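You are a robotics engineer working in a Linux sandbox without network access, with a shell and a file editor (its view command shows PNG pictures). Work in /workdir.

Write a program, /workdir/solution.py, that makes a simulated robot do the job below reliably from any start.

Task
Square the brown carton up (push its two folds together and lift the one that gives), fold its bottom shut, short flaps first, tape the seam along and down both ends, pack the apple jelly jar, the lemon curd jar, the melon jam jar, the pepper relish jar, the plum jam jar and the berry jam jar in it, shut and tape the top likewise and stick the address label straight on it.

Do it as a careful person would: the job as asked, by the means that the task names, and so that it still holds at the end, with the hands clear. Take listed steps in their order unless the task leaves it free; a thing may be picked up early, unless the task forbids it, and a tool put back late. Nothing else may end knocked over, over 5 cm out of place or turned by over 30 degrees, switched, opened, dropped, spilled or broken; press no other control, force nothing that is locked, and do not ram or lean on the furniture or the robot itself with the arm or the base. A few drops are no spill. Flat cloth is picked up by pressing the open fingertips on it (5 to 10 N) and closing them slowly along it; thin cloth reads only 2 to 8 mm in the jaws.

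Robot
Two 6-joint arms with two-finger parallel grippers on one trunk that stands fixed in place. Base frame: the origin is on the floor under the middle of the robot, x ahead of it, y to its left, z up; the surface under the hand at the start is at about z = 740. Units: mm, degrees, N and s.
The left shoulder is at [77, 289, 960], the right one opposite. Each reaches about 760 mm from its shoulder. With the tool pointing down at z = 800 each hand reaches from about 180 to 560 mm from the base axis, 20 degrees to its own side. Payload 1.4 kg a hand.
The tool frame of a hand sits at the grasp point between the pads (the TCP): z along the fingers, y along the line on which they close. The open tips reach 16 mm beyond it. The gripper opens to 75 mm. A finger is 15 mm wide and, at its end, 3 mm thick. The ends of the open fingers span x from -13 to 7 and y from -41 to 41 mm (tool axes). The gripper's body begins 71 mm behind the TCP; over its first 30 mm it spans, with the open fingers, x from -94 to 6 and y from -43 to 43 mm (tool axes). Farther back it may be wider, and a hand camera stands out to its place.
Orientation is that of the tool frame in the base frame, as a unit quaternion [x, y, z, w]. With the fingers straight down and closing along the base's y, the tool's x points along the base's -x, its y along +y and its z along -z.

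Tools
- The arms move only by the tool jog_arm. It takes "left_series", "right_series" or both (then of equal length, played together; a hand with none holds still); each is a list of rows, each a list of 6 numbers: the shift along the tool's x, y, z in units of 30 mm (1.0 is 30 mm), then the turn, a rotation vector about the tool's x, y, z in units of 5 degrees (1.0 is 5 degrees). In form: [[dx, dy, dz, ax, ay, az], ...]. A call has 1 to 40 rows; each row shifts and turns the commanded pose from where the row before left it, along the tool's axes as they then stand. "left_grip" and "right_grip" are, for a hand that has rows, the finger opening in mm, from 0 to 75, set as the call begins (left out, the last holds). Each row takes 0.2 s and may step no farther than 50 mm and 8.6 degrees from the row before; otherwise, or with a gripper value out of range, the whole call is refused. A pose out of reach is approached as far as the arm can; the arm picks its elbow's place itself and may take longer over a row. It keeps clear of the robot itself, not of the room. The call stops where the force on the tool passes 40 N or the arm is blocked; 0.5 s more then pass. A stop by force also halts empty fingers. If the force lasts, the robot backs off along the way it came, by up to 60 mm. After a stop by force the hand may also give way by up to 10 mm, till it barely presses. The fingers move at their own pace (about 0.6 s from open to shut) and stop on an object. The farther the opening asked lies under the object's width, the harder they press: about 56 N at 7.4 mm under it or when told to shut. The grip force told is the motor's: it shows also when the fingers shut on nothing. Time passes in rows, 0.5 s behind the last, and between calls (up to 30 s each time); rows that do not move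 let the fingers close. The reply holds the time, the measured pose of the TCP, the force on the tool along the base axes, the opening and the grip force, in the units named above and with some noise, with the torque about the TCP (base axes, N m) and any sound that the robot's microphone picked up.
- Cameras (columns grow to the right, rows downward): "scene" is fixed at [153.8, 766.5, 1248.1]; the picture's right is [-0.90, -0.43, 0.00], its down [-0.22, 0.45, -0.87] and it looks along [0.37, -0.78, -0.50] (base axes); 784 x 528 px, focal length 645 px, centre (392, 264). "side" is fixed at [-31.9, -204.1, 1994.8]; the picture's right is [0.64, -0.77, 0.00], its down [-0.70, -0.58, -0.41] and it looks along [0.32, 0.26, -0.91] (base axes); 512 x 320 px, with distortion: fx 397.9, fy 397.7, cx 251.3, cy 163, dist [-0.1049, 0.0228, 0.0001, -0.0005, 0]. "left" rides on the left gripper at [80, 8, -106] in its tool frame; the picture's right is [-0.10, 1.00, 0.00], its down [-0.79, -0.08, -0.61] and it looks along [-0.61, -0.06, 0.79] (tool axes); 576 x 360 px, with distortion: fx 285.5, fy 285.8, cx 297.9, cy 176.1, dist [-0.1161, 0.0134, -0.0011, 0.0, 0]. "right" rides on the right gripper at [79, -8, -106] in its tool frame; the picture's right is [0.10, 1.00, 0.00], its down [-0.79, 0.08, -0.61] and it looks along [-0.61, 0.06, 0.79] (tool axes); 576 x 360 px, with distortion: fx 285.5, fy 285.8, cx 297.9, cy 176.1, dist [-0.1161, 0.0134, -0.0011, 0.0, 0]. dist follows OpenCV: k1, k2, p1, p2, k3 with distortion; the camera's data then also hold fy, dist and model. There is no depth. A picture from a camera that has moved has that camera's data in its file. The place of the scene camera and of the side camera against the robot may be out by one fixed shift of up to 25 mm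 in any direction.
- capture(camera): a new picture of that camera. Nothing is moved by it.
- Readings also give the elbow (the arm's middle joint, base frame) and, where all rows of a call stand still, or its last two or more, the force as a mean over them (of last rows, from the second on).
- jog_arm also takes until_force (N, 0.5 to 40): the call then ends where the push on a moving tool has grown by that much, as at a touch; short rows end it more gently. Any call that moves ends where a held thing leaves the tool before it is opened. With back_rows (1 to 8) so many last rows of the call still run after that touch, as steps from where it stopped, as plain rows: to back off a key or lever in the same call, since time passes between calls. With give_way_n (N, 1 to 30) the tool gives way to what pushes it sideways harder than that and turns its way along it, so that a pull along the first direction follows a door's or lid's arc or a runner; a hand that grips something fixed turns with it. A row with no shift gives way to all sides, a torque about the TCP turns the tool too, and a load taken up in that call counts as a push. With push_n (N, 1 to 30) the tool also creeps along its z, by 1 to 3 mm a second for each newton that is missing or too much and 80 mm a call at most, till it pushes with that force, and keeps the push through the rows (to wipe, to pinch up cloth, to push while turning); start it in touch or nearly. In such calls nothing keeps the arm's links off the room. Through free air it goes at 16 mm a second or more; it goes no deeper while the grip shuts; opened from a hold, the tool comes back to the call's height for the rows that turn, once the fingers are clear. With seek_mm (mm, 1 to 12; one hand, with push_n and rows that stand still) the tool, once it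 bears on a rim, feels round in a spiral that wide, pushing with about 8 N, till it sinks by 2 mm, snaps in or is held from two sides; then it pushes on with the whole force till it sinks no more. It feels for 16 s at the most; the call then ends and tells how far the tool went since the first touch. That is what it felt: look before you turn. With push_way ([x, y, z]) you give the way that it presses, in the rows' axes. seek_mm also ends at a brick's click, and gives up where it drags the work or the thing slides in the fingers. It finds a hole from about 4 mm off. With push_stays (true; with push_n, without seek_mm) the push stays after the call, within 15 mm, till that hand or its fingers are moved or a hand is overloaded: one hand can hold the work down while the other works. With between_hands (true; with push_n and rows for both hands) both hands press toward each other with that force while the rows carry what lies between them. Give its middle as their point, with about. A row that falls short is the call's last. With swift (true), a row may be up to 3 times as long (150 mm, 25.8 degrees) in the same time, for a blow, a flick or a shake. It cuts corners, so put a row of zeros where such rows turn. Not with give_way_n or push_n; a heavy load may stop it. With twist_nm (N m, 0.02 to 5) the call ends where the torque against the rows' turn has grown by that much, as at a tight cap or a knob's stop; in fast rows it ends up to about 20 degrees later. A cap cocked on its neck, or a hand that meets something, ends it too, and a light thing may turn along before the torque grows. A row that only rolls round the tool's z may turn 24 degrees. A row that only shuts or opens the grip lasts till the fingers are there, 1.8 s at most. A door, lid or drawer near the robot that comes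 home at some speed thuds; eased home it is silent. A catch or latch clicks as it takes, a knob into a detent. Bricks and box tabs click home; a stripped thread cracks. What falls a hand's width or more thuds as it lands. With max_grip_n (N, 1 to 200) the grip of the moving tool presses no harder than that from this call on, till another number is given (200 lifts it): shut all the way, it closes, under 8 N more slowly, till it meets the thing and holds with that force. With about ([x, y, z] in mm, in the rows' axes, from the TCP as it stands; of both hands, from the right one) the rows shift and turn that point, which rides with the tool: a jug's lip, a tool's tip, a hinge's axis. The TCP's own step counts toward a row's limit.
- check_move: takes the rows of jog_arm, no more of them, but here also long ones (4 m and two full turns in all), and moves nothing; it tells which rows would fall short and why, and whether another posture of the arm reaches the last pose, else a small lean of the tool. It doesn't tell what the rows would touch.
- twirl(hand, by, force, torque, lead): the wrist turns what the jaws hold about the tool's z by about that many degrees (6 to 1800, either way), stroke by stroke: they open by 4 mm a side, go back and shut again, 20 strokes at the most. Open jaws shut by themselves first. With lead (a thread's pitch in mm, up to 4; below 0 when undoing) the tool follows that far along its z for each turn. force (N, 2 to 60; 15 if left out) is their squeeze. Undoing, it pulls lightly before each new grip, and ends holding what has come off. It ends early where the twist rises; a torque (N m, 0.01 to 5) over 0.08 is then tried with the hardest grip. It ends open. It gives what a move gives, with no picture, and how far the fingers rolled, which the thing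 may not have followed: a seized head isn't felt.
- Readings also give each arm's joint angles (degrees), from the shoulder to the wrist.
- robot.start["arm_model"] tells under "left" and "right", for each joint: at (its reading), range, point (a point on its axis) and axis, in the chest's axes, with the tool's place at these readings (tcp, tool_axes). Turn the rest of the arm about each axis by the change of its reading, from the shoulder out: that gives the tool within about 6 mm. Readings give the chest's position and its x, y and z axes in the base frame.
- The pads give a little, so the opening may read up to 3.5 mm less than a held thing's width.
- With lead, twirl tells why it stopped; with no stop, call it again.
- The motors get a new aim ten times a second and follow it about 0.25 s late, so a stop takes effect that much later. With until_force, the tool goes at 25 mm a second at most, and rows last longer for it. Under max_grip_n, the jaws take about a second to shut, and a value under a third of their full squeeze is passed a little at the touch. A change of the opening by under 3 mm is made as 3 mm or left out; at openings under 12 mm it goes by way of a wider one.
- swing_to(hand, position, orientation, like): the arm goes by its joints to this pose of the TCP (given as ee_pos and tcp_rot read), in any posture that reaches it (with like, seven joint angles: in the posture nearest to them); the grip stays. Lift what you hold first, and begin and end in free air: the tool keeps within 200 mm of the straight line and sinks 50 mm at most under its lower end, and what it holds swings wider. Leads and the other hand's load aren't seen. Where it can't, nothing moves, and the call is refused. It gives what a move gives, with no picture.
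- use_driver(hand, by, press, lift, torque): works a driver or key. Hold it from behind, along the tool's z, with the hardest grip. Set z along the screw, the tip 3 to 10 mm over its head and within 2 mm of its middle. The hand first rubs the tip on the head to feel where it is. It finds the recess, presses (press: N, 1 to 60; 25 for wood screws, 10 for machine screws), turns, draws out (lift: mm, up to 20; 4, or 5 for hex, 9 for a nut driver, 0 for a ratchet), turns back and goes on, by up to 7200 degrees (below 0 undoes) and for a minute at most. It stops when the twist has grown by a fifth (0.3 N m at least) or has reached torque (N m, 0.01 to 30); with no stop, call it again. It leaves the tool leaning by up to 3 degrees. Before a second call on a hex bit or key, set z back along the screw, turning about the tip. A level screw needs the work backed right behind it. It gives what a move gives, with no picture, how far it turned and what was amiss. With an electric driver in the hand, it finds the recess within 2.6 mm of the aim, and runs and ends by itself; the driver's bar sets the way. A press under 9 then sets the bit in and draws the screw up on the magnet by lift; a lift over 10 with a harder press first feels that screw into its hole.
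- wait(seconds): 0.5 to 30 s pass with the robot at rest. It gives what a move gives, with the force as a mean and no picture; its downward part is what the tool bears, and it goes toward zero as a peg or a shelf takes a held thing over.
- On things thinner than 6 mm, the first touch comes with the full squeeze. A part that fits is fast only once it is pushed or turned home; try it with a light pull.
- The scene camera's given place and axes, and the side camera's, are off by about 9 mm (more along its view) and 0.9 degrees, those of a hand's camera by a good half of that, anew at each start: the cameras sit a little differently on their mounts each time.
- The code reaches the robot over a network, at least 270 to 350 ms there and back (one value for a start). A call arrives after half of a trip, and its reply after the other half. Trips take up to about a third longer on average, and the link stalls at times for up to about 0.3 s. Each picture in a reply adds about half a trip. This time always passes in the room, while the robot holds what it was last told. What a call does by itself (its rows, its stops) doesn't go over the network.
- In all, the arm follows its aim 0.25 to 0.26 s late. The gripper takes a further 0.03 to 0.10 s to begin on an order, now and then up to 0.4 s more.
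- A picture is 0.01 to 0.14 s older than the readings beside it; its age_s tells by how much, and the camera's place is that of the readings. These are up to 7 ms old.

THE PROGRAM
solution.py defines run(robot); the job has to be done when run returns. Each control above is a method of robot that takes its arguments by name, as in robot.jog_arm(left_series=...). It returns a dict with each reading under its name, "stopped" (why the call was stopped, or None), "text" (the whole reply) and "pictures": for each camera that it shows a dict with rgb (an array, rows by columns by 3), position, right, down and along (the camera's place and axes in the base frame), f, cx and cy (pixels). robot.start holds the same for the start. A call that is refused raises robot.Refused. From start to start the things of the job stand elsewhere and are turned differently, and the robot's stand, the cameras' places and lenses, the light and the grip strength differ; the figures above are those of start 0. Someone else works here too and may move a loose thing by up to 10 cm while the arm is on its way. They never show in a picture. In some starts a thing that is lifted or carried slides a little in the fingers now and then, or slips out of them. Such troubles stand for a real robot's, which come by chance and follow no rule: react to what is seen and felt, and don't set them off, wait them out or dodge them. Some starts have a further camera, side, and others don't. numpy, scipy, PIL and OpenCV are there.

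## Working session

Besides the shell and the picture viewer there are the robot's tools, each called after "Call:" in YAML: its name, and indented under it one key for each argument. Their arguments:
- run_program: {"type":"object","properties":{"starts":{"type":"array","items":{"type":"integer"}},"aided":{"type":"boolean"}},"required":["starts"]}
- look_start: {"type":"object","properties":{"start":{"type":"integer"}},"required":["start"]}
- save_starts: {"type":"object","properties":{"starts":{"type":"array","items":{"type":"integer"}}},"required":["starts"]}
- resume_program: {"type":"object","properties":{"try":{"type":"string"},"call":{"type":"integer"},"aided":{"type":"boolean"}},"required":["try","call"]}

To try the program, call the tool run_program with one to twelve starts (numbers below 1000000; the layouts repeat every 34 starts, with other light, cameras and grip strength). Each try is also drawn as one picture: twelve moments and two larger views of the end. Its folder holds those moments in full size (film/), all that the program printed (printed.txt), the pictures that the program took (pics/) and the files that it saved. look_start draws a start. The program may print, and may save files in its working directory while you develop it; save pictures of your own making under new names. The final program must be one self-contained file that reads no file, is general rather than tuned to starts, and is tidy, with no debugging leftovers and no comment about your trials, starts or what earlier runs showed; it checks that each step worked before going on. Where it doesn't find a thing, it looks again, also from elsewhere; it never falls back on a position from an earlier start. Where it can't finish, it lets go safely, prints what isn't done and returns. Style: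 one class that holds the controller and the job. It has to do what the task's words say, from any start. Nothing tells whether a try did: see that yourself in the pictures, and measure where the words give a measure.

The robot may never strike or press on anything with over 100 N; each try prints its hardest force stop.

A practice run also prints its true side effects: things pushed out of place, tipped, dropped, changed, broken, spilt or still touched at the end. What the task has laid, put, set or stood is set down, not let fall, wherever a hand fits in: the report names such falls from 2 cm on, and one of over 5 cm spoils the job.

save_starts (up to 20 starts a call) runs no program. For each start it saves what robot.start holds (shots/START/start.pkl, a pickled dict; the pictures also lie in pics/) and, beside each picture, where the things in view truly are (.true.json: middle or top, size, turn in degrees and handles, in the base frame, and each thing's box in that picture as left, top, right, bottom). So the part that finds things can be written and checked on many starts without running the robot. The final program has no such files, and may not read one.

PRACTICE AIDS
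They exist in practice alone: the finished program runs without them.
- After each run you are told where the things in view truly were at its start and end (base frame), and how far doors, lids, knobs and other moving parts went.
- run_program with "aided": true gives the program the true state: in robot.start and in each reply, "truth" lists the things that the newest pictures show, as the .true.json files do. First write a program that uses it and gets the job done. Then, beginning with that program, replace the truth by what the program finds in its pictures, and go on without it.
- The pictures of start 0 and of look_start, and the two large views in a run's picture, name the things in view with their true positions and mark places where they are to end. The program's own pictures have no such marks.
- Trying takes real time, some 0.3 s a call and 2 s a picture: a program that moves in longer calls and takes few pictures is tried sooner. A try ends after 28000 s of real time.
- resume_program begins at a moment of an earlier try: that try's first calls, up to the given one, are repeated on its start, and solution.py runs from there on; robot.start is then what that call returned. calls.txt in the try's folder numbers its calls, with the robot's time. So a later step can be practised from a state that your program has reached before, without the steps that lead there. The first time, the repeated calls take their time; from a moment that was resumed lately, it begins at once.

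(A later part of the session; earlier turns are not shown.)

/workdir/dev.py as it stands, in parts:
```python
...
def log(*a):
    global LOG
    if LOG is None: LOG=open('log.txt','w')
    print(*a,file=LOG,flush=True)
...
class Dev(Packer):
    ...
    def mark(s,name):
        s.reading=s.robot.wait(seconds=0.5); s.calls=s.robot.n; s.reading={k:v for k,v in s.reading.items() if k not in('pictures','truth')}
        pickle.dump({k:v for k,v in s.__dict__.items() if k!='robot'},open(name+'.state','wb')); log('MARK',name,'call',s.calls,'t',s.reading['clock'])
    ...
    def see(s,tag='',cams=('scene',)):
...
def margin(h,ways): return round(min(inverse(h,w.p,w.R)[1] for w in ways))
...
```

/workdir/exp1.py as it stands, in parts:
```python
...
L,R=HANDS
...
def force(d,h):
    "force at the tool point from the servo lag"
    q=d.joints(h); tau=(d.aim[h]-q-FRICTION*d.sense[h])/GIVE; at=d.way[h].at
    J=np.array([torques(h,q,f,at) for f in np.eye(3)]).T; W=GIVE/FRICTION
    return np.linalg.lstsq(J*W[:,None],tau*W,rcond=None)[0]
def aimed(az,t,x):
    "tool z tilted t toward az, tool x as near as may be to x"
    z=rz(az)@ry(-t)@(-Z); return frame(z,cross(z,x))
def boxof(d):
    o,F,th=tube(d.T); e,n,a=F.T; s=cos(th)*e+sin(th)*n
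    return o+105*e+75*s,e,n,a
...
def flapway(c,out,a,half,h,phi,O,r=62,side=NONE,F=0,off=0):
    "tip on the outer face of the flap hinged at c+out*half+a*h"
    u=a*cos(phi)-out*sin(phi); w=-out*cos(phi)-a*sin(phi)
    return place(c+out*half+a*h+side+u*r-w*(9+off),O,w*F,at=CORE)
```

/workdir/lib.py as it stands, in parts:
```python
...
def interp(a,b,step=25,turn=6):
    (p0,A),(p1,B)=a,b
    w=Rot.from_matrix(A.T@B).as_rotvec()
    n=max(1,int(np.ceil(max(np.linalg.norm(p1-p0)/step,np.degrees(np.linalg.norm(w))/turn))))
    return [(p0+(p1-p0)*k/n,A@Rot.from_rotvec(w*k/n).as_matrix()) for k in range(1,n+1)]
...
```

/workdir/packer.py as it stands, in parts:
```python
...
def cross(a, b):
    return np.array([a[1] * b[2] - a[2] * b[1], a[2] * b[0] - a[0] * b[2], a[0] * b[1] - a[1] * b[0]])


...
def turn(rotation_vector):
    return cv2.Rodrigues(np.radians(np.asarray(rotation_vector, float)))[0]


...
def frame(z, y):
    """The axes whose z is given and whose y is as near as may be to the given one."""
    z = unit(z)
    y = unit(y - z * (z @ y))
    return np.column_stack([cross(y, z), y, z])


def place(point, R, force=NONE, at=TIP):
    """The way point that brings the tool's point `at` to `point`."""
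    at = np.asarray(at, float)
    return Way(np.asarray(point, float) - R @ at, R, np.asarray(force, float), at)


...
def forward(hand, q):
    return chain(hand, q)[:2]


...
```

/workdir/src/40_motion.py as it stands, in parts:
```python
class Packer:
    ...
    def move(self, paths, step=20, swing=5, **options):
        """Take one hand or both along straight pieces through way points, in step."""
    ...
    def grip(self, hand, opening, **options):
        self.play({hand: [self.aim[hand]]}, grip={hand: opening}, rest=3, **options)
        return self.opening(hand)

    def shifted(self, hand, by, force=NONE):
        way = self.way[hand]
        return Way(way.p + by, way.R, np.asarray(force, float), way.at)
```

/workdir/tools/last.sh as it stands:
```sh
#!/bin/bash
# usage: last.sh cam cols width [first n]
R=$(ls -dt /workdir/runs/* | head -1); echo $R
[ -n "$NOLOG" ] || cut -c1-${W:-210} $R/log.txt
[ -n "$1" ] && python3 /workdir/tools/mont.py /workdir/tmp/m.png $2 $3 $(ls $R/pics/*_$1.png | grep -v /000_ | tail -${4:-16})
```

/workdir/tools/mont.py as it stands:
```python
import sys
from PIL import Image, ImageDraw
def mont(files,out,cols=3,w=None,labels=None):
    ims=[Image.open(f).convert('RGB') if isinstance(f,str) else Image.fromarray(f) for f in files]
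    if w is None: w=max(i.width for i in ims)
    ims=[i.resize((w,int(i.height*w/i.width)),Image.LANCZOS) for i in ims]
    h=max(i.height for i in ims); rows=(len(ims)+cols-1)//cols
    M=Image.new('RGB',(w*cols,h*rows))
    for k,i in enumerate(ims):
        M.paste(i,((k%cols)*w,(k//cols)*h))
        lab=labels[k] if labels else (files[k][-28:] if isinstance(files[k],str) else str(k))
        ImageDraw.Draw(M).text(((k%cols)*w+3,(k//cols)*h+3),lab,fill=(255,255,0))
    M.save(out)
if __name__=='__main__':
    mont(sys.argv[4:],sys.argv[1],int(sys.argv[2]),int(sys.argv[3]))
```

View /workdir/runs/045_start0/film.png

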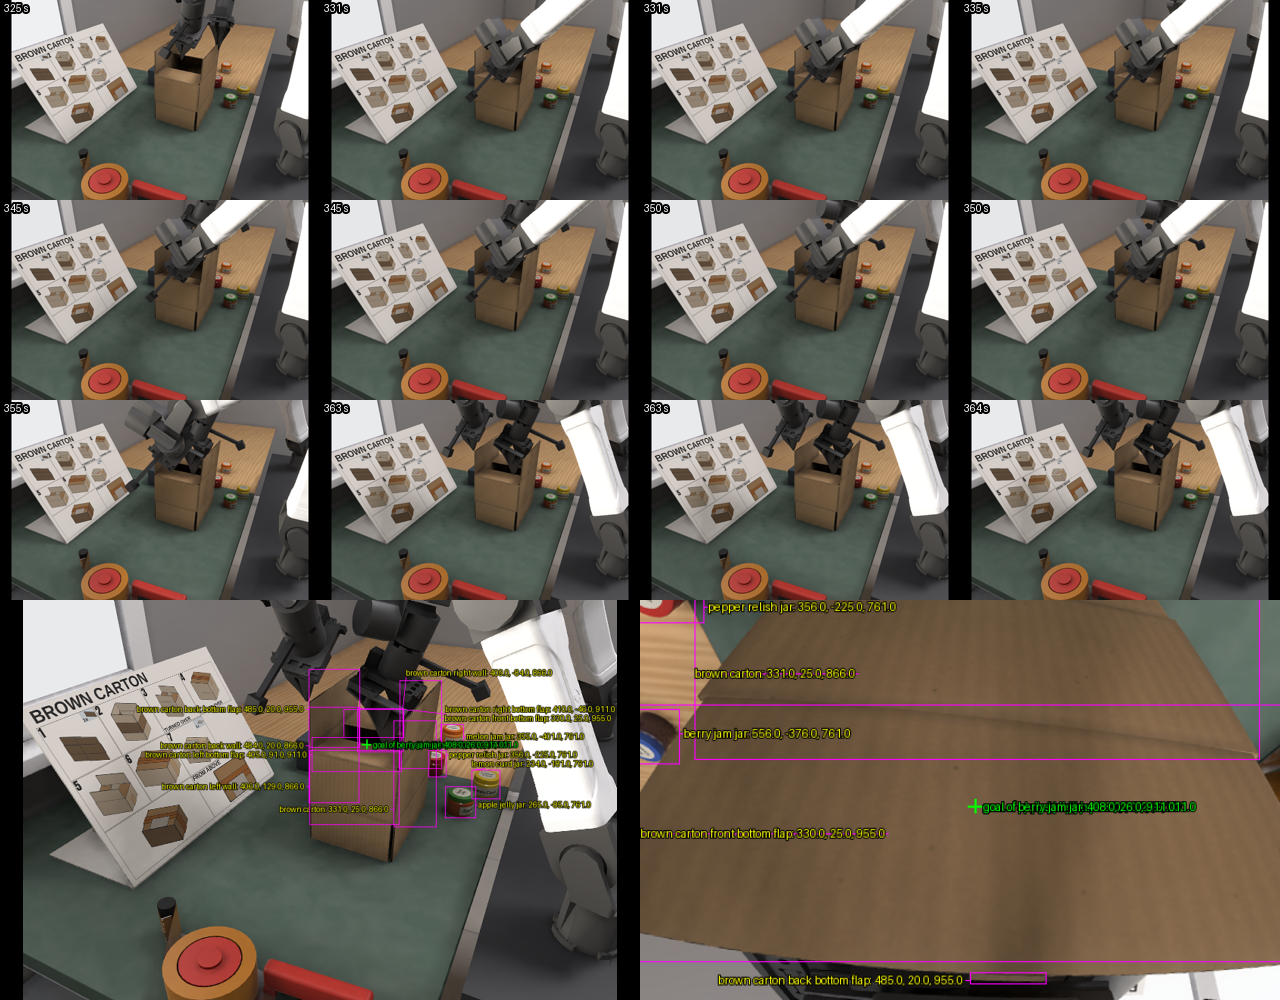

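```bash
cd /workdir; cat > solution.py <<'E'
import sys; sys.path.insert(0,'/workdir')
from exp1 import *
@safe
def run(robot):
    d=Dev(robot,'045_start0/both'); c,e,n,a=boxof(d)
    O=turn(-e*-20)@frame(-a,-e)
    def both(h,y,F=0): return place(c+a*(49.5+h)-n*25+e*y,O,-a*F)
    def long(h,out,p,y=70,**k):
        return flapway(c,out,a,77,51.5,p,aimed(-SIDE[h]*80,np.interp(p,[0,90],[66,55]),-e*SIDE[h]),side=-e*SIDE[h]*y,r=60,**k)
    log(margin(L,[long(L,n,p,off=15) for p in (0,45,90)]))
    w=long(L,n,0,off=20); d.go(L,Way(w.p+[0,90,10],w.R),w,exact=True)
    for p in (0,15,30,45):
        d.go(L,long(L,n,p,F=min(4,p/6),off=-3),step=6); d.see(p); log('      F',force(d,L))
    d.go(R,both(20,0),both(95,30),both(110,150)); d.see('R up')
    d.go(L,long(L,n,60,F=4,off=-3),long(L,n,80,F=4,off=-3),long(L,n,92,F=7,off=-3),step=6); d.see('back'); d.mark('back'); c,e,n,a=boxof(d)
    w=long(R,-n,0,off=20); d.go(R,Way(w.p+[0,-70,50],w.R),w,exact=True,grip=0)
    for p in (0,15,30,50,70,85,92):
        d.go(R,long(R,-n,p,F=min(5,p/6),off=-3),step=6); d.see(p); log('      F',force(d,R))
    d.mark('longs')
    d.move({L:[long(L,n,p) for p in (80,60,40)],R:[long(R,-n,p) for p in (80,60,40)]},step=5); d.move({h:[d.shifted(h,[-20,SIDE[h]*100,50])] for h in HANDS}); d.see('released'); d.mark('released')
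E
```

```text
(no output)
```

Call:
resume_program:
  try: "045_start0"
  call: 196
  aided: true

```text
start 0: the program ran to its end; ended at 366 s after 6 calls; force stops 0; side effects: parcel left bottom is still touched; parcel right bottom is still touched; parcel back bottom is still touched; picture: runs/046_start0/film.png
truly, at the start (base frame, mm): brown carton middle [380.0, 230.0, 742.0], turned -90.0 degrees; apple jelly jar middle [265.0, -85.0, 761.0], turned -99.0 degrees; brown carton inside top [335.0, 230.0, 818.0], turned -90.0 degrees; lemon curd jar middle [234.0, -181.0, 761.0], turned -174.0 degrees; melon jam jar middle [347.0, -85.0, 761.0], turned -81.0 degrees; pepper relish jar middle [356.0, -225.0, 761.0], turned -9.0 degrees; plum jam jar middle [450.0, -66.0, 761.0], turned -143.0 degrees; berry jam jar middle [552.0, 11.0, 761.0], turned 52.0 degrees; address label middle [550.0, -160.0, 815.0], turned -90.0 degrees; brown carton back bottom flap middle [291.0, 80.0, 751.0], turned to 0.0 degrees (shut 90.0, open 0.0); brown carton back wall middle [380.0, 80.0, 751.0], turned to 178.0 degrees (shut 90.0, open 0.0); brown carton right bottom flap middle [295.0, 50.0, 744.0], turned to -0.0 degrees (shut 90.0, open 0.0); brown carton right wall middle [380.0, 50.0, 744.0], turned to 2.0 degrees (shut 90.0, open 0.0); brown carton front bottom flap middle [291.0, 230.0, 742.0], turned to 0.0 degrees (shut 90.0, open 0.0); brown carton back top flap middle [469.0, 80.0, 751.0], turned to 0.0 degrees (shut 90.0, open 0.0); brown carton left bottom flap middle [295.0, 260.0, 748.0], turned to 0.0 degrees (shut 90.0, open 0.0)
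truly, at the end (base frame, mm): brown carton middle [329.0, 25.0, 866.0], turned -89.0 degrees; apple jelly jar middle [265.0, -85.0, 761.0], turned -99.0 degrees; brown carton inside top [405.0, 26.0, 911.0], turned -89.0 degrees; lemon curd jar middle [234.0, -181.0, 761.0], turned -174.0 degrees; melon jam jar middle [355.0, -401.0, 761.0], turned -136.0 degrees; pepper relish jar middle [356.0, -225.0, 761.0], turned -9.0 degrees; plum jam jar middle [454.0, -405.0, 761.0], turned 171.0 degrees; berry jam jar middle [556.0, -376.0, 761.0], turned 9.0 degrees; address label middle [550.0, -159.0, 815.0], turned -90.0 degrees; brown carton front bottom flap middle [328.0, 25.0, 955.0], turned to -0.8 degrees (shut 90.0, open 0.0); brown carton right bottom flap middle [408.0, -46.0, 911.0], turned to 94.0 degrees (shut 90.0, open 0.0); brown carton left bottom flap middle [403.0, 92.0, 910.0], turned to 94.3 degrees (shut 90.0, open 0.0); brown carton back bottom flap middle [479.0, 21.0, 955.0], turned to 5.1 degrees (shut 90.0, open 0.0); brown carton right wall middle [407.0, -84.0, 866.0], turned to 87.4 degrees (shut 90.0, open 0.0); brown carton back wall middle [482.0, 21.0, 866.0], turned to 92.6 degrees (shut 90.0, open 0.0); brown carton left wall middle [404.0, 130.0, 866.0], turned to 87.4 degrees (shut 90.0, open 0.0)
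truly, parts that move: brown carton back bottom flap turns from 90 (shut) to 0 (open) degrees: 0 at the start, -0.1 to 5.1 on the way, 5.1 at the end; brown carton back wall turns from 90 (shut) to 0 (open) degrees: 178 at the start, 92.6 to 178 on the way, 92.6 at the end; brown carton right bottom flap turns from 90 (shut) to 0 (open) degrees: -0 at the start, -0 to 94 on the way, 94 at the end; brown carton right wall turns from 90 (shut) to 0 (open) degrees: 2 at the start, 2 to 87.4 on the way, 87.4 at the end; brown carton front bottom flap turns from 90 (shut) to 0 (open) degrees: 0 at the start, -0.9 to 0 on the way, -0.8 at the end; brown carton back top flap turns from 90 (shut) to 0 (open) degrees: 0 at the start, 0 to 0 on the way, 0 at the end; brown carton left bottom flap turns from 90 (shut) to 0 (open) degrees: 0 at the start, 0 to 104.1 on the way, 94.3 at the end; brown carton left wall turns from 90 (shut) to 0 (open) degrees: 87.4 at the start, 87.3 to 87.4 on the way, 87.4 at the end
```

```bash
cd /workdir; W=200 tools/last.sh scene 4 390 16
```

```text
/workdir/runs/046_start0
resumed 045_start0/both drift [array([ 0. ,  0.1, -0.1]), array([0.2, 0. , 0. ])]
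28
T 0 root=[331.0, 25.0, 866.0] yaw=-89.0 tilt=90 bbf=3 bw=93 fbf=-1 lbf=94 lw=87 rbf=94 rw=87
      F [-0.3 -1.1 -1.1]
   !! 201  ['left hand out of reach, approached as far as the arm can: row 1 (row 1: the arm would meet the other arm; short by 3.0 mm and 1.0 degrees)']
T ABORT root=[329.0, 25.0, 866.0] yaw=-89.0 tilt=90 bbf=5 bw=93 fbf=-1 lbf=94 lw=87 rbf=94 rw=87
```

```bash
cd /workdir; cat > solution.py <<'E'
import sys; sys.path.insert(0,'/workdir')
from exp1 import *
@safe
def run(robot):
    d=Dev(robot,'045_start0/both')
    p,O=forward(L,d.aim[L]); log(p,forward(R,d.aim[R])[0])
    def probe(v):
        r=robot.check_move(left_series=[list(O.T@v/30)+[0,0,0]]); log(v,{k:x for k,x in r.items() if k in('text','stopped')} ,list(r))
    probe(vec(0,-200,0)); probe(vec(0,-100,0)); probe(vec(100,-200,0)); probe(vec(0,20,0))
    r=robot.check_move(left_series=[list(O.T@v/30)+[0,0,0] for v in (vec(0,-200,0),vec(0,200,0),vec(100,-200,0))]); log(r['text'])
    d.see('',('scene','side'))
E
```

```text
(no output)
```

Call:
resume_program:
  try: "045_start0"
  call: 196
  aided: true

```text
start 0: the program ran to its end; ended at 360 s after 7 calls; force stops 0; side effects: parcel left bottom is still touched; parcel right bottom is still touched; picture: runs/047_start0/film.png
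truly, at the start (base frame, mm): brown carton middle [380.0, 230.0, 742.0], turned -90.0 degrees; apple jelly jar middle [265.0, -85.0, 761.0], turned -99.0 degrees; brown carton inside top [335.0, 230.0, 818.0], turned -90.0 degrees; lemon curd jar middle [234.0, -181.0, 761.0], turned -174.0 degrees; melon jam jar middle [347.0, -85.0, 761.0], turned -81.0 degrees; pepper relish jar middle [356.0, -225.0, 761.0], turned -9.0 degrees; plum jam jar middle [450.0, -66.0, 761.0], turned -143.0 degrees; berry jam jar middle [552.0, 11.0, 761.0], turned 52.0 degrees; address label middle [550.0, -160.0, 815.0], turned -90.0 degrees; brown carton back bottom flap middle [291.0, 80.0, 751.0], turned to 0.0 degrees (shut 90.0, open 0.0); brown carton back wall middle [380.0, 80.0, 751.0], turned to 178.0 degrees (shut 90.0, open 0.0); brown carton right bottom flap middle [295.0, 50.0, 744.0], turned to -0.0 degrees (shut 90.0, open 0.0); brown carton right wall middle [380.0, 50.0, 744.0], turned to 2.0 degrees (shut 90.0, open 0.0); brown carton front bottom flap middle [291.0, 230.0, 742.0], turned to 0.0 degrees (shut 90.0, open 0.0); brown carton back top flap middle [469.0, 80.0, 751.0], turned to 0.0 degrees (shut 90.0, open 0.0); brown carton left bottom flap middle [295.0, 260.0, 748.0], turned to 0.0 degrees (shut 90.0, open 0.0)
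truly, at the end (base frame, mm): brown carton middle [331.0, 25.0, 866.0], turned -89.0 degrees; apple jelly jar middle [265.0, -85.0, 761.0], turned -99.0 degrees; brown carton inside top [408.0, 26.0, 911.0], turned -89.0 degrees; lemon curd jar middle [234.0, -181.0, 761.0], turned -174.0 degrees; melon jam jar middle [355.0, -401.0, 761.0], turned -136.0 degrees; pepper relish jar middle [356.0, -225.0, 761.0], turned -9.0 degrees; plum jam jar middle [454.0, -405.0, 761.0], turned 171.0 degrees; berry jam jar middle [556.0, -376.0, 761.0], turned 9.0 degrees; address label middle [550.0, -159.0, 815.0], turned -90.0 degrees; brown carton front bottom flap middle [330.0, 25.0, 955.0], turned to -0.8 degrees (shut 90.0, open 0.0); brown carton right bottom flap middle [410.0, -46.0, 911.0], turned to 93.8 degrees (shut 90.0, open 0.0); brown carton left bottom flap middle [405.0, 91.0, 911.0], turned to 93.9 degrees (shut 90.0, open 0.0); brown carton back bottom flap middle [485.0, 20.0, 955.0], turned to -0.1 degrees (shut 90.0, open 0.0); brown carton right wall middle [409.0, -84.0, 866.0], turned to 87.4 degrees (shut 90.0, open 0.0); brown carton back wall middle [484.0, 20.0, 866.0], turned to 92.6 degrees (shut 90.0, open 0.0); brown carton left wall middle [406.0, 129.0, 866.0], turned to 87.4 degrees (shut 90.0, open 0.0)
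truly, parts that move: brown carton back bottom flap turns from 90 (shut) to 0 (open) degrees: 0 at the start, -0.1 to 0 on the way, -0.1 at the end; brown carton back wall turns from 90 (shut) to 0 (open) degrees: 178 at the start, 92.6 to 178 on the way, 92.6 at the end; brown carton right bottom flap turns from 90 (shut) to 0 (open) degrees: -0 at the start, -0 to 93.8 on the way, 93.8 at the end; brown carton right wall turns from 90 (shut) to 0 (open) degrees: 2 at the start, 2 to 87.4 on the way, 87.4 at the end; brown carton front bottom flap turns from 90 (shut) to 0 (open) degrees: 0 at the start, -0.8 to 0 on the way, -0.8 at the end; brown carton back top flap turns from 90 (shut) to 0 (open) degrees: 0 at the start, 0 to 0 on the way, 0 at the end; brown carton left bottom flap turns from 90 (shut) to 0 (open) degrees: 0 at the start, 0 to 93.9 on the way, 93.9 at the end; brown carton left wall turns from 90 (shut) to 0 (open) degrees: 87.4 at the start, 87.4 to 87.4 on the way, 87.4 at the end
```

```bash
cd /workdir; W=700 tools/last.sh; python - <<'E'
import cv2,glob
f=sorted(glob.glob('runs/046_start0/pics/*_scene.png'))[-1]
cv2.imwrite('tmp/m.png',cv2.resize(cv2.imread(f)[0:300,280:720],None,fx=3,fy=3,interpolation=cv2.INTER_CUBIC))
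E
```

```text
/workdir/runs/047_start0
resumed 045_start0/both drift [array([ 0. ,  0.1, -0.1]), array([0.2, 0. , 0. ])]
[ 417.2  200.4 1002.3] [368.3  18.5 911.6]
[   0. -200.    0.] {'stopped': None, 'text': 'left hand would fall short: row 1 (row 1: the arm would meet the other arm; short by 97.0 mm and 0.0 degrees; no clear posture reaches the last pose from here)'} ['stopped', 'text', 'left hand would fall short', 'truth', 'pictures']
[   0. -100.    0.] {'stopped': None, 'text': 'every row is in reach'} ['stopped', 'text', 'every row is in reach', 'truth', 'pictures']
[ 100. -200.    0.] {'stopped': None, 'text': 'left hand would fall short: row 1 (row 1: the arm would meet the other arm; short by 127.0 mm and 0.0 degrees; no clear posture reaches the last pose from here; it does with the tool turned by [7.0, 8.0, -11.0] degrees about the base axes)'} ['stopped', 'text', 'left hand would fall short', 'truth', 'pictures']
[ 0. 20.  0.] {'stopped': None, 'text': 'every row is in reach'} ['stopped', 'text', 'every row is in reach', 'truth', 'pictures']
left hand would fall short: row 1, 2, 3 (row 1: the arm would meet the other arm; short by 97.0 mm and 0.0 degrees; no clear posture reaches the last pose from here; it does with the tool turned by [7.0, 8.0, -11.0] degrees about the base axes)
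T  root=[331.0, 25.0, 866.0] yaw=-89.0 tilt=90 bbf=-0 bw=93 fbf=-1 lbf=94 lw=87 rbf=94 rw=87
```

View /workdir/tmp/m.png

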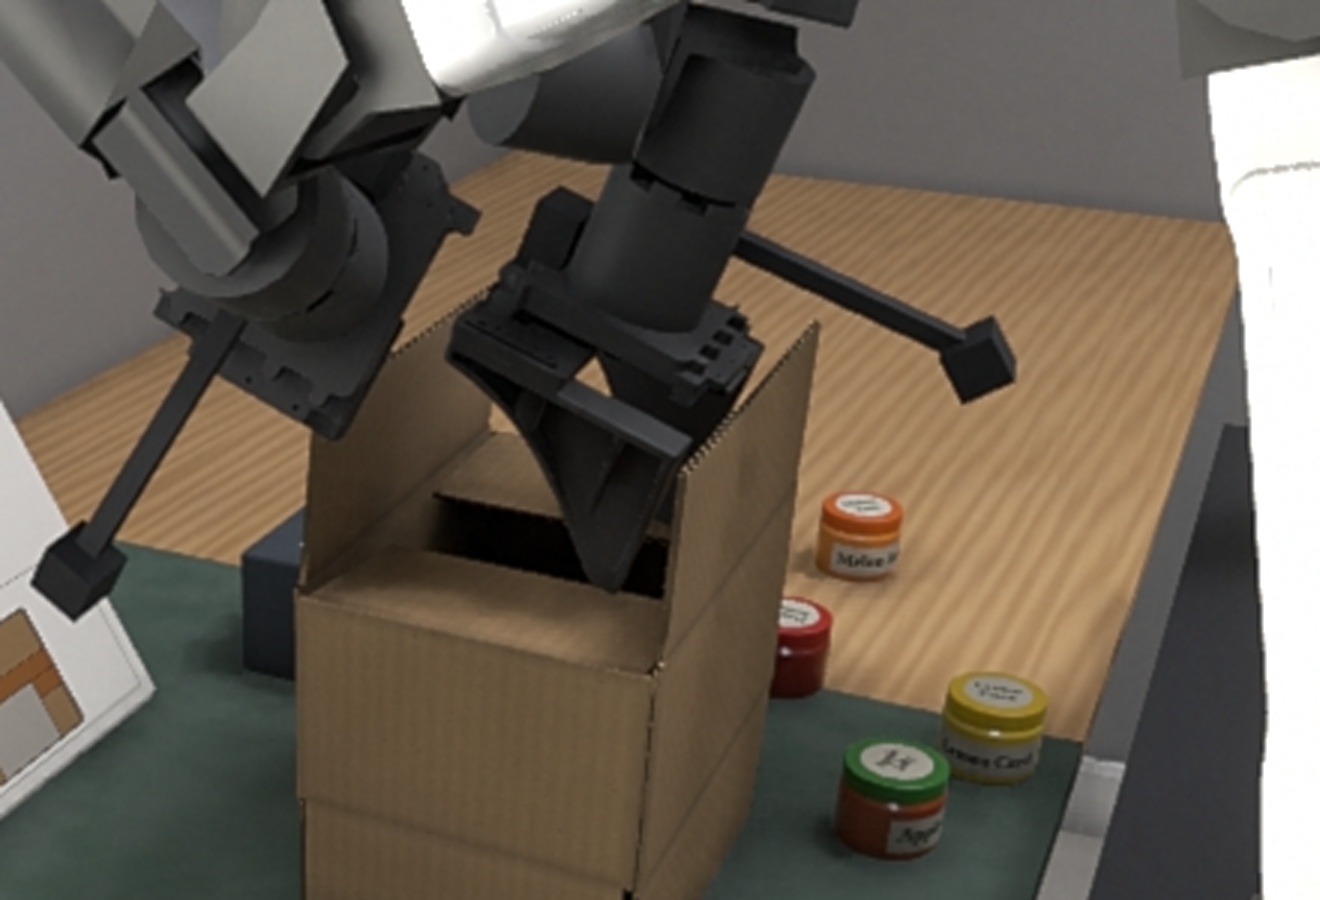

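```bash
cd /workdir; cat > solution.py <<'E'
import sys; sys.path.insert(0,'/workdir')
from exp1 import *
@safe
def run(robot):
    d=Dev(robot,'045_start0/both'); c,e,n,a=boxof(d)
    O=turn(-e*-20)@frame(-a,-e)
    def both(h,y,F=0): return place(c+a*(49.5+h)-n*25+e*y,O,-a*F)
    def long(h,out,p,y=75,**k):
        O=aimed(-SIDE[h]*82,70,-out) if h==L else aimed(70,55,e)
        return flapway(c,out,a,77,51.5,p,O,side=-e*SIDE[h]*y,r=60,**k)
    log(margin(L,[long(L,n,p,off=15) for p in (0,45,90)]))
    w=long(L,n,0,off=20); d.go(L,d.shifted(L,[0,60,30]),Way(w.p+[0,90,10],w.R),w,exact=True)
    for p in (0,15,30,45):
        d.go(L,long(L,n,p,F=min(4,p/6)),step=6); d.see(p); log('      F',force(d,L))
    d.go(R,both(20,0),both(95,30),both(110,150)); d.see('R up')
    d.go(L,long(L,n,60,F=4),long(L,n,80,F=4),long(L,n,92,F=7),step=6); d.see('back'); d.mark('back'); c,e,n,a=boxof(d)
    w=long(R,-n,0,y=50,off=20); d.go(R,Way(w.p+[0,-70,50],w.R),w,exact=True,grip=0)
    for p in (0,15,30,50,70,85,92):
        d.go(R,long(R,-n,p,y=50,F=min(5,p/6),off=-3),step=6); d.see(p); log('      F',force(d,R))
    d.mark('longs')
    d.move({L:[long(L,n,p) for p in (80,60,40)],R:[long(R,-n,p,y=50) for p in (80,60,40)]},step=5); d.move({h:[d.shifted(h,[-20,SIDE[h]*100,50])] for h in HANDS}); d.see('released'); d.mark('released')
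E
```

```text
(no output)
```

Call:
resume_program:
  try: "045_start0"
  call: 196
  aided: true

```text
start 0: the program ran to its end; ended at 422 s after 36 calls; force stops 0; side effects: none; picture: runs/048_start0/film.png
truly, at the start (base frame, mm): brown carton middle [380.0, 230.0, 742.0], turned -90.0 degrees; apple jelly jar middle [265.0, -85.0, 761.0], turned -99.0 degrees; brown carton inside top [335.0, 230.0, 818.0], turned -90.0 degrees; lemon curd jar middle [234.0, -181.0, 761.0], turned -174.0 degrees; melon jam jar middle [347.0, -85.0, 761.0], turned -81.0 degrees; pepper relish jar middle [356.0, -225.0, 761.0], turned -9.0 degrees; plum jam jar middle [450.0, -66.0, 761.0], turned -143.0 degrees; berry jam jar middle [552.0, 11.0, 761.0], turned 52.0 degrees; address label middle [550.0, -160.0, 815.0], turned -90.0 degrees; brown carton back bottom flap middle [291.0, 80.0, 751.0], turned to 0.0 degrees (shut 90.0, open 0.0); brown carton back wall middle [380.0, 80.0, 751.0], turned to 178.0 degrees (shut 90.0, open 0.0); brown carton right bottom flap middle [295.0, 50.0, 744.0], turned to -0.0 degrees (shut 90.0, open 0.0); brown carton right wall middle [380.0, 50.0, 744.0], turned to 2.0 degrees (shut 90.0, open 0.0); brown carton front bottom flap middle [291.0, 230.0, 742.0], turned to 0.0 degrees (shut 90.0, open 0.0); brown carton back top flap middle [469.0, 80.0, 751.0], turned to 0.0 degrees (shut 90.0, open 0.0); brown carton left bottom flap middle [295.0, 260.0, 748.0], turned to 0.0 degrees (shut 90.0, open 0.0)
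truly, at the end (base frame, mm): brown carton middle [320.0, -52.0, 866.0], turned -21.0 degrees; apple jelly jar middle [265.0, -85.0, 761.0], turned -99.0 degrees; brown carton inside top [348.0, 20.0, 911.0], turned -21.0 degrees; lemon curd jar middle [234.0, -181.0, 761.0], turned -174.0 degrees; melon jam jar middle [355.0, -401.0, 761.0], turned -136.0 degrees; pepper relish jar middle [356.0, -225.0, 761.0], turned -9.0 degrees; plum jam jar middle [454.0, -405.0, 761.0], turned 171.0 degrees; berry jam jar middle [556.0, -376.0, 761.0], turned 9.0 degrees; address label middle [550.0, -159.0, 815.0], turned -90.0 degrees; brown carton front bottom flap middle [320.0, -51.0, 955.0], turned to 0.8 degrees (shut 90.0, open 0.0); brown carton back bottom flap middle [382.0, 88.0, 955.0], turned to 1.1 degrees (shut 90.0, open 0.0); brown carton left bottom flap middle [282.0, 44.0, 932.0], turned to 60.8 degrees (shut 90.0, open 0.0); brown carton back wall middle [382.0, 89.0, 866.0], turned to 92.6 degrees (shut 90.0, open 0.0); brown carton right bottom flap middle [416.0, -5.0, 916.0], turned to 86.2 degrees (shut 90.0, open 0.0); brown carton left wall middle [251.0, 57.0, 866.0], turned to 87.4 degrees (shut 90.0, open 0.0); brown carton right wall middle [451.0, -20.0, 866.0], turned to 87.4 degrees (shut 90.0, open 0.0)
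truly, parts that move: brown carton back bottom flap turns from 90 (shut) to 0 (open) degrees: 0 at the start, -0.1 to 13.7 on the way, 1.1 at the end; brown carton back wall turns from 90 (shut) to 0 (open) degrees: 178 at the start, 92.5 to 178 on the way, 92.6 at the end; brown carton right bottom flap turns from 90 (shut) to 0 (open) degrees: -0 at the start, -0 to 94.8 on the way, 86.2 at the end; brown carton right wall turns from 90 (shut) to 0 (open) degrees: 2 at the start, 2 to 87.5 on the way, 87.4 at the end; brown carton front bottom flap turns from 90 (shut) to 0 (open) degrees: 0 at the start, -0.8 to 0.8 on the way, 0.8 at the end; brown carton back top flap turns from 90 (shut) to 0 (open) degrees: 0 at the start, -0.5 to 0 on the way, -0.3 at the end; brown carton left bottom flap turns from 90 (shut) to 0 (open) degrees: 0 at the start, 0 to 96.2 on the way, 60.8 at the end; brown carton left wall turns from 90 (shut) to 0 (open) degrees: 87.4 at the start, 87.4 to 87.4 on the way, 87.4 at the end
```

```bash
cd /workdir; W=200 tools/last.sh scene 4 390 16
```

```text
/workdir/runs/048_start0
resumed 045_start0/both drift [array([ 0. ,  0.1, -0.1]), array([0.2, 0. , 0. ])]
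21
   UNREACH left [ 418.9  262.5 1016. ] [ -15.5    2.2  106.2   63.5   26.2 -117.4] 0
T 0 root=[330.0, 25.0, 866.0] yaw=-89.0 tilt=90 bbf=3 bw=93 fbf=-1 lbf=94 lw=87 rbf=94 rw=87
      F [-0.8 -0.2 -0.3]
T 15 root=[322.0, 25.0, 866.0] yaw=-88.0 tilt=89 bbf=8 bw=93 fbf=-1 lbf=96 lw=87 rbf=95 rw=87
      F [-2.4 -1.5 -0.5]
T 30 root=[310.0, 17.0, 866.0] yaw=-84.0 tilt=90 bbf=9 bw=93 fbf=-1 lbf=96 lw=87 rbf=94 rw=87
      F [-3.6 -2.  -2.4]
T 45 root=[309.0, 16.0, 866.0] yaw=-83.0 tilt=90 bbf=14 bw=93 fbf=-1 lbf=96 lw=87 rbf=94 rw=87
      F [-3.7 -1.9 -4.1]
T R up root=[290.0, 4.0, 866.0] yaw=-79.0 tilt=90 bbf=2 bw=93 fbf=-1 lbf=61 lw=87 rbf=87 rw=87
T back root=[277.0, -1.0, 866.0] yaw=-73.0 tilt=90 bbf=2 btf=-0 bw=93 lbf=61 ltf=-0 lw=87 rbf=87
MARK back call 211 t 385.1
T 0 root=[278.0, -1.0, 866.0] yaw=-72.0 tilt=90 bbf=1 btf=-0 bw=93 fbf=0 lbf=61 lw=87 rbf=87
      F [-0.8 -1.6  2.1]
T 15 root=[292.0, -7.0, 866.0] yaw=-60.0 tilt=90 bbf=1 btf=-0 bw=93 fbf=1 lbf=61 lw=87 rbf=87
      F [-0.4 -1.4  1.7]
T 30 root=[311.0, -23.0, 866.0] yaw=-48.0 tilt=90 bbf=1 btf=-0 bw=93 fbf=1 lbf=61 lw=87 rbf=87
      F [-0.5 -1.6  1.8]
T 50 root=[319.0, -29.0, 866.0] yaw=-43.0 tilt=90 bbf=1 btf=-0 bw=93 fbf=1 lbf=61 lw=87 rbf=87
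      F [ 0.1 -0.   0.6]
T 70 root=[321.0, -30.0, 866.0] yaw=-42.0 tilt=90 bbf=1 btf=-0 bw=93 fbf=1 lbf=61 lw=87 rbf=87
      F [-0.8 -1.1  1.4]
T 85 root=[321.0, -30.0, 866.0] yaw=-42.0 tilt=90 bbf=1 btf=-0 bw=93 fbf=1 lbf=61 lw=87 rbf=87
      F [-1.4 -1.8  2.7]
T 92 root=[321.0, -30.0, 866.0] yaw=-42.0 tilt=90 bbf=1 btf=-0 bw=93 fbf=1 ftf=1 lbf=61 rbf=87
      F [-1.2 -1.2  1.8]
MARK longs call 228 t 411.5
T released root=[320.0, -52.0, 866.0] yaw=-21.0 tilt=90 bbf=1 bw=93 fbf=1 lbf=61 lw=87 rbf=86 rw=87
MARK released call 232 t 422.0
```

```bash
cd /workdir
cat > solution.py <<'E'
import sys; sys.path.insert(0,'/workdir')
from exp1 import *
@safe
def run(robot):
    d=Dev(robot,'045_start0/both'); c,e,n,a=boxof(d); at=vec(-3,0,8)
    O=turn(-e*-20)@frame(-a,-e)
    def both(h,y,F=0): return place(c+a*(49.5+h)-n*25+e*y,O,-a*F)
    def pf(p,back=0,dl=25):
        u=a*cos(p)-n*sin(p); z=e*cos(dl)-u*sin(dl)
        return place(c+n*77+a*51.5+u*50-e*88-z*back,frame(z,cross(z,-u)),at=at)
    log(margin(L,[pf(0,50),pf(0),pf(40),pf(80),pf(80,50)]))
    d.go(L,d.shifted(L,[0,40,10]),pf(0,60),pf(0,40),exact=True,grip=30); d.go(L,pf(0),step=8); log(d.grip(L,0)); d.see('pinched')
    for p in (15,30,50):
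        d.go(L,pf(p-10),pf(p),step=6); d.see(p)
    d.go(R,both(20,0),both(95,30),both(110,150)); d.see('R up')
    d.go(L,pf(60),pf(70),pf(80),step=6); d.see('back'); d.mark('back'); c,e,n,a=boxof(d)
    def long(h,out,p,y=0,**k):
        return flapway(c,out,a,77,51.5,p,aimed(55,55,e),side=-e*SIDE[h]*y,r=60,**k)
    w=long(R,-n,0,off=20); d.go(R,Way(w.p+[0,-100,50],w.R),w,exact=True,grip=0)
    for p in (0,15,30,50,70,85):
        d.go(R,long(R,-n,p,F=min(5,p/6),off=-1),step=6); d.see(p); log('      F',force(d,R))
    d.go(L,pf(70),pf(55),pf(45)); d.grip(L,30); d.go(L,pf(45,60)); d.see('L free')
    d.go(R,long(R,-n,92,F=6),step=5); d.see('flat')
    d.go(R,*[long(R,-n,p) for p in (80,60,40)],step=5); d.move({h:[d.shifted(h,[-20,SIDE[h]*100,50])] for h in HANDS}); d.see('released'); d.mark('released')
E
```

```text
(no output)
```

Call:
resume_program:
  try: "045_start0"
  call: 196
  aided: true

```text
start 0: the program ran to its end; ended at 423 s after 40 calls; force stops 0; side effects: none; picture: runs/049_start0/film.png
truly, at the start (base frame, mm): brown carton middle [380.0, 230.0, 742.0], turned -90.0 degrees; apple jelly jar middle [265.0, -85.0, 761.0], turned -99.0 degrees; brown carton inside top [335.0, 230.0, 818.0], turned -90.0 degrees; lemon curd jar middle [234.0, -181.0, 761.0], turned -174.0 degrees; melon jam jar middle [347.0, -85.0, 761.0], turned -81.0 degrees; pepper relish jar middle [356.0, -225.0, 761.0], turned -9.0 degrees; plum jam jar middle [450.0, -66.0, 761.0], turned -143.0 degrees; berry jam jar middle [552.0, 11.0, 761.0], turned 52.0 degrees; address label middle [550.0, -160.0, 815.0], turned -90.0 degrees; brown carton back bottom flap middle [291.0, 80.0, 751.0], turned to 0.0 degrees (shut 90.0, open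 0.0); brown carton back wall middle [380.0, 80.0, 751.0], turned to 178.0 degrees (shut 90.0, open 0.0); brown carton right bottom flap middle [295.0, 50.0, 744.0], turned to -0.0 degrees (shut 90.0, open 0.0); brown carton right wall middle [380.0, 50.0, 744.0], turned to 2.0 degrees (shut 90.0, open 0.0); brown carton front bottom flap middle [291.0, 230.0, 742.0], turned to 0.0 degrees (shut 90.0, open 0.0); brown carton back top flap middle [469.0, 80.0, 751.0], turned to 0.0 degrees (shut 90.0, open 0.0); brown carton left bottom flap middle [295.0, 260.0, 748.0], turned to 0.0 degrees (shut 90.0, open 0.0)
truly, at the end (base frame, mm): brown carton middle [360.0, 18.0, 865.0], turned -92.0 degrees; apple jelly jar middle [265.0, -85.0, 761.0], turned -99.0 degrees; brown carton inside top [437.0, 15.0, 910.0], turned -92.0 degrees; lemon curd jar middle [234.0, -181.0, 761.0], turned -174.0 degrees; melon jam jar middle [355.0, -401.0, 761.0], turned -136.0 degrees; pepper relish jar middle [356.0, -225.0, 761.0], turned -9.0 degrees; plum jam jar middle [454.0, -405.0, 761.0], turned 171.0 degrees; berry jam jar middle [556.0, -376.0, 761.0], turned 9.0 degrees; address label middle [550.0, -159.0, 815.0], turned -90.0 degrees; brown carton front bottom flap middle [350.0, 18.0, 953.0], turned to -14.6 degrees (shut 90.0, open 0.0); brown carton right bottom flap middle [435.0, -58.0, 910.0], turned to 94.0 degrees (shut 90.0, open 0.0); brown carton right wall middle [432.0, -96.0, 866.0], turned to 87.4 degrees (shut 90.0, open 0.0); brown carton back bottom flap middle [489.0, 6.0, 947.0], turned to 38.8 degrees (shut 90.0, open 0.0); brown carton left bottom flap middle [438.0, 80.0, 917.0], turned to 82.7 degrees (shut 90.0, open 0.0); brown carton left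 wall middle [442.0, 118.0, 866.0], turned to 87.4 degrees (shut 90.0, open 0.0); brown carton back wall middle [514.0, 5.0, 866.0], turned to 92.6 degrees (shut 90.0, open 0.0)
truly, parts that move: brown carton back bottom flap turns from 90 (shut) to 0 (open) degrees: 0 at the start, -0.1 to 72.8 on the way, 38.8 at the end; brown carton back wall turns from 90 (shut) to 0 (open) degrees: 178 at the start, 92.4 to 178 on the way, 92.6 at the end; brown carton right bottom flap turns from 90 (shut) to 0 (open) degrees: -0 at the start, -0 to 95 on the way, 94 at the end; brown carton right wall turns from 90 (shut) to 0 (open) degrees: 2 at the start, 2 to 87.6 on the way, 87.4 at the end; brown carton front bottom flap turns from 90 (shut) to 0 (open) degrees: 0 at the start, -29.1 to 0 on the way, -14.6 at the end; brown carton back top flap turns from 90 (shut) to 0 (open) degrees: 0 at the start, 0 to 0 on the way, 0 at the end; brown carton left bottom flap turns from 90 (shut) to 0 (open) degrees: 0 at the start, 0 to 95.3 on the way, 82.7 at the end; brown carton left wall turns from 90 (shut) to 0 (open) degrees: 87.4 at the start, 87.4 to 87.6 on the way, 87.4 at the end
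```

```bash
cd /workdir; W=200 tools/last.sh scene 4 390 16
```

```text
/workdir/runs/049_start0
resumed 045_start0/both drift [array([ 0. ,  0.1, -0.1]), array([0.2, 0. , 0. ])]
6
2.6
T pinched root=[330.0, 25.0, 866.0] yaw=-89.0 tilt=90 bbf=1 bw=93 fbf=-1 lbf=94 lw=87 rbf=94 rw=87
T 15 root=[329.0, 25.0, 866.0] yaw=-89.0 tilt=89 bbf=13 bw=92 fbf=-1 lbf=95 lw=88 rbf=95 rw=88
T 30 root=[328.0, 25.0, 867.0] yaw=-89.0 tilt=89 bbf=27 bw=93 fbf=-1 lbf=95 lw=87 rbf=95 rw=87
T 50 root=[329.0, 25.0, 866.0] yaw=-90.0 tilt=90 bbf=48 bw=93 fbf=-1 lbf=95 lw=87 rbf=95 rw=87
T R up root=[331.0, 24.0, 866.0] yaw=-89.0 tilt=90 bbf=48 bw=93 fbf=-1 lbf=85 ltf=-0 lw=87 rbf=89
T back root=[345.0, 25.0, 864.0] yaw=-90.0 tilt=82 bbf=72 bw=93 fbf=-28 lbf=88 ltf=-0 lw=87 rbf=89
MARK back call 211 t 381.6
T 0 root=[349.0, 25.0, 863.0] yaw=-89.0 tilt=81 bbf=73 bw=93 fbf=-29 lbf=88 ltf=-0 lw=87 rbf=89
      F [ 1.3  1.  -1.7]
T 15 root=[349.0, 25.0, 863.0] yaw=-89.0 tilt=80 bbf=73 bw=93 fbf=-29 lbf=88 ltf=-0 lw=87 rbf=89
      F [ 0.3  0.1 -0. ]
T 30 root=[349.0, 25.0, 863.0] yaw=-89.0 tilt=80 bbf=73 bw=93 fbf=-29 lbf=88 lw=87 rbf=89 rw=87
      F [ 1.1  0.7 -0.7]
T 50 root=[349.0, 25.0, 863.0] yaw=-89.0 tilt=80 bbf=73 bw=93 fbf=-29 lbf=88 lw=87 rbf=89 rw=87
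      F [ 0.9  0.5 -1. ]
T 70 root=[349.0, 25.0, 863.0] yaw=-89.0 tilt=80 bbf=73 bw=93 fbf=-29 lbf=88 lw=87 rbf=89 rw=87
      F [ 1.7  1.5 -2.1]
T 85 root=[349.0, 24.0, 862.0] yaw=-90.0 tilt=80 bbf=73 bw=93 fbf=-29 lbf=88 lw=87 rbf=92 rw=87
      F [ 1.4  1.  -3.2]
T L free root=[345.0, 21.0, 865.0] yaw=-93.0 tilt=76 bbf=40 bw=93 fbf=-21 lbf=83 lw=87 rbf=92 rw=87
T flat root=[343.0, 21.0, 865.0] yaw=-93.0 tilt=76 bbf=39 bw=93 fbf=-21 lbf=83 lw=87 rbf=94 rw=87
   UNREACH left [ 415.1  240.3 1015.4] [ -15.1   -6.1  124.8   37.6   15.5 -123. ] -6
T released root=[360.0, 18.0, 865.0] yaw=-92.0 tilt=89 bbf=39 bw=93 fbf=-15 lbf=83 lw=87 rbf=94 rw=87
MARK released call 236 t 422.6
```

```bash
cd /workdir
cat > solution.py <<'E'
import sys; sys.path.insert(0,'/workdir')
from exp1 import *
@safe
def run(robot):
    d=Dev(robot,'045_start0/both'); c,e,n,a=boxof(d); at=vec(-3,0,8)
    O=turn(-e*-20)@frame(-a,-e)
    def both(h,y,F=0): return place(c+a*(49.5+h)-n*25+e*y,O,-a*F)
    def pf(p,back=0,dl=22):
        u=a*cos(p)-n*sin(p); z=e*cos(dl)-u*sin(dl)
        return place(c+n*77+a*51.5+u*50-e*90-z*back,frame(z,cross(z,-u)),at=at)
    d.go(L,d.shifted(L,[0,40,10]),pf(0,60),pf(0,40),exact=True,grip=30); d.go(L,pf(0),step=8); log(d.grip(L,0)); d.see('pinched')
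    d.go(L,*[pf(p) for p in range(10,61,10)],step=6); d.see(60)
    d.go(R,both(20,0),both(95,30),both(110,150)); d.see('R up')
    d.go(L,pf(50),pf(38)); d.grip(L,30); d.go(L,pf(38,45)); d.see('L free'); c,e,n,a=boxof(d)
    def long(h,out,p,y=0,**k):
        return flapway(c,out,a,77,51.5,p,aimed(-SIDE[h]*60,50,-e*SIDE[h]),side=-e*SIDE[h]*y,r=58,**k)
    w=long(L,n,33,off=20,y=15); d.go(L,Way(w.p+[0,100,20],w.R),w,exact=True,grip=0)
    for p in (33,45,60,75,90):
        w=long(L,n,p,y=15,F=4 if p>33 else 0,off=-1); d.go(L,w._replace(force=w.force-a*(2 if p<90 else 4)),step=6); d.see(p)
    d.mark('back'); c,e,n,a=boxof(d)
    w=long(R,-n,0,off=20); d.go(R,Way(w.p+[0,-100,50],w.R),w,exact=True,grip=0)
    for p in (0,15,30,50,70,85,92):
        d.go(R,long(R,-n,p,y=15,F=min(5,p/5),off=-1),step=6); d.see(p); log('      F',force(d,R))
    d.move({L:[long(L,n,p,y=15) for p in (80,60,40)],R:[long(R,-n,p,y=15) for p in (80,60,40)]},step=5); d.move({h:[d.shifted(h,[-20,SIDE[h]*100,50])] for h in HANDS}); d.see('released'); d.mark('released')
E
```

```text
(no output)
```

Call:
resume_program:
  try: "045_start0"
  call: 196
  aided: true

```text
start 0: the program ran to its end; ended at 437 s after 49 calls; force stops 0; side effects: none; picture: runs/050_start0/film.png
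truly, at the start (base frame, mm): brown carton middle [380.0, 230.0, 742.0], turned -90.0 degrees; apple jelly jar middle [265.0, -85.0, 761.0], turned -99.0 degrees; brown carton inside top [335.0, 230.0, 818.0], turned -90.0 degrees; lemon curd jar middle [234.0, -181.0, 761.0], turned -174.0 degrees; melon jam jar middle [347.0, -85.0, 761.0], turned -81.0 degrees; pepper relish jar middle [356.0, -225.0, 761.0], turned -9.0 degrees; plum jam jar middle [450.0, -66.0, 761.0], turned -143.0 degrees; berry jam jar middle [552.0, 11.0, 761.0], turned 52.0 degrees; address label middle [550.0, -160.0, 815.0], turned -90.0 degrees; brown carton back bottom flap middle [291.0, 80.0, 751.0], turned to 0.0 degrees (shut 90.0, open 0.0); brown carton back wall middle [380.0, 80.0, 751.0], turned to 178.0 degrees (shut 90.0, open 0.0); brown carton right bottom flap middle [295.0, 50.0, 744.0], turned to -0.0 degrees (shut 90.0, open 0.0); brown carton right wall middle [380.0, 50.0, 744.0], turned to 2.0 degrees (shut 90.0, open 0.0); brown carton front bottom flap middle [291.0, 230.0, 742.0], turned to 0.0 degrees (shut 90.0, open 0.0); brown carton back top flap middle [469.0, 80.0, 751.0], turned to 0.0 degrees (shut 90.0, open 0.0); brown carton left bottom flap middle [295.0, 260.0, 748.0], turned to 0.0 degrees (shut 90.0, open 0.0)
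truly, at the end (base frame, mm): brown carton middle [379.0, 25.0, 866.0], turned -57.0 degrees; apple jelly jar middle [265.0, -85.0, 761.0], turned -99.0 degrees; brown carton inside top [443.0, 66.0, 911.0], turned -57.0 degrees; lemon curd jar middle [234.0, -181.0, 761.0], turned -174.0 degrees; melon jam jar middle [355.0, -401.0, 761.0], turned -136.0 degrees; pepper relish jar middle [356.0, -225.0, 761.0], turned -9.0 degrees; plum jam jar middle [454.0, -405.0, 761.0], turned 171.0 degrees; berry jam jar middle [556.0, -376.0, 761.0], turned 9.0 degrees; address label middle [550.0, -159.0, 815.0], turned -90.0 degrees; brown carton left bottom flap middle [407.0, 121.0, 916.0], turned to 85.1 degrees (shut 90.0, open 0.0); brown carton back bottom flap middle [487.0, 86.0, 941.0], turned to 51.3 degrees (shut 90.0, open 0.0); brown carton front bottom flap middle [378.0, 25.0, 955.0], turned to -0.9 degrees (shut 90.0, open 0.0); brown carton left wall middle [388.0, 154.0, 866.0], turned to 87.4 degrees (shut 90.0, open 0.0); brown carton right bottom flap middle [483.0, 6.0, 914.0], turned to 88.7 degrees (shut 90.0, open 0.0); brown carton back wall middle [512.0, 102.0, 866.0], turned to 92.6 degrees (shut 90.0, open 0.0); brown carton right wall middle [503.0, -27.0, 866.0], turned to 87.4 degrees (shut 90.0, open 0.0)
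truly, parts that move: brown carton back bottom flap turns from 90 (shut) to 0 (open) degrees: 0 at the start, -0.1 to 90.3 on the way, 51.3 at the end; brown carton back wall turns from 90 (shut) to 0 (open) degrees: 178 at the start, 92.6 to 178 on the way, 92.6 at the end; brown carton right bottom flap turns from 90 (shut) to 0 (open) degrees: -0 at the start, -0 to 94.7 on the way, 88.7 at the end; brown carton right wall turns from 90 (shut) to 0 (open) degrees: 2 at the start, 2 to 87.4 on the way, 87.4 at the end; brown carton front bottom flap turns from 90 (shut) to 0 (open) degrees: 0 at the start, -5.2 to 9.6 on the way, -0.9 at the end; brown carton back top flap turns from 90 (shut) to 0 (open) degrees: 0 at the start, 0 to 0 on the way, 0 at the end; brown carton left bottom flap turns from 90 (shut) to 0 (open) degrees: 0 at the start, 0 to 95.1 on the way, 85.1 at the end; brown carton left wall turns from 90 (shut) to 0 (open) degrees: 87.4 at the start, 87.4 to 87.4 on the way, 87.4 at the end
```

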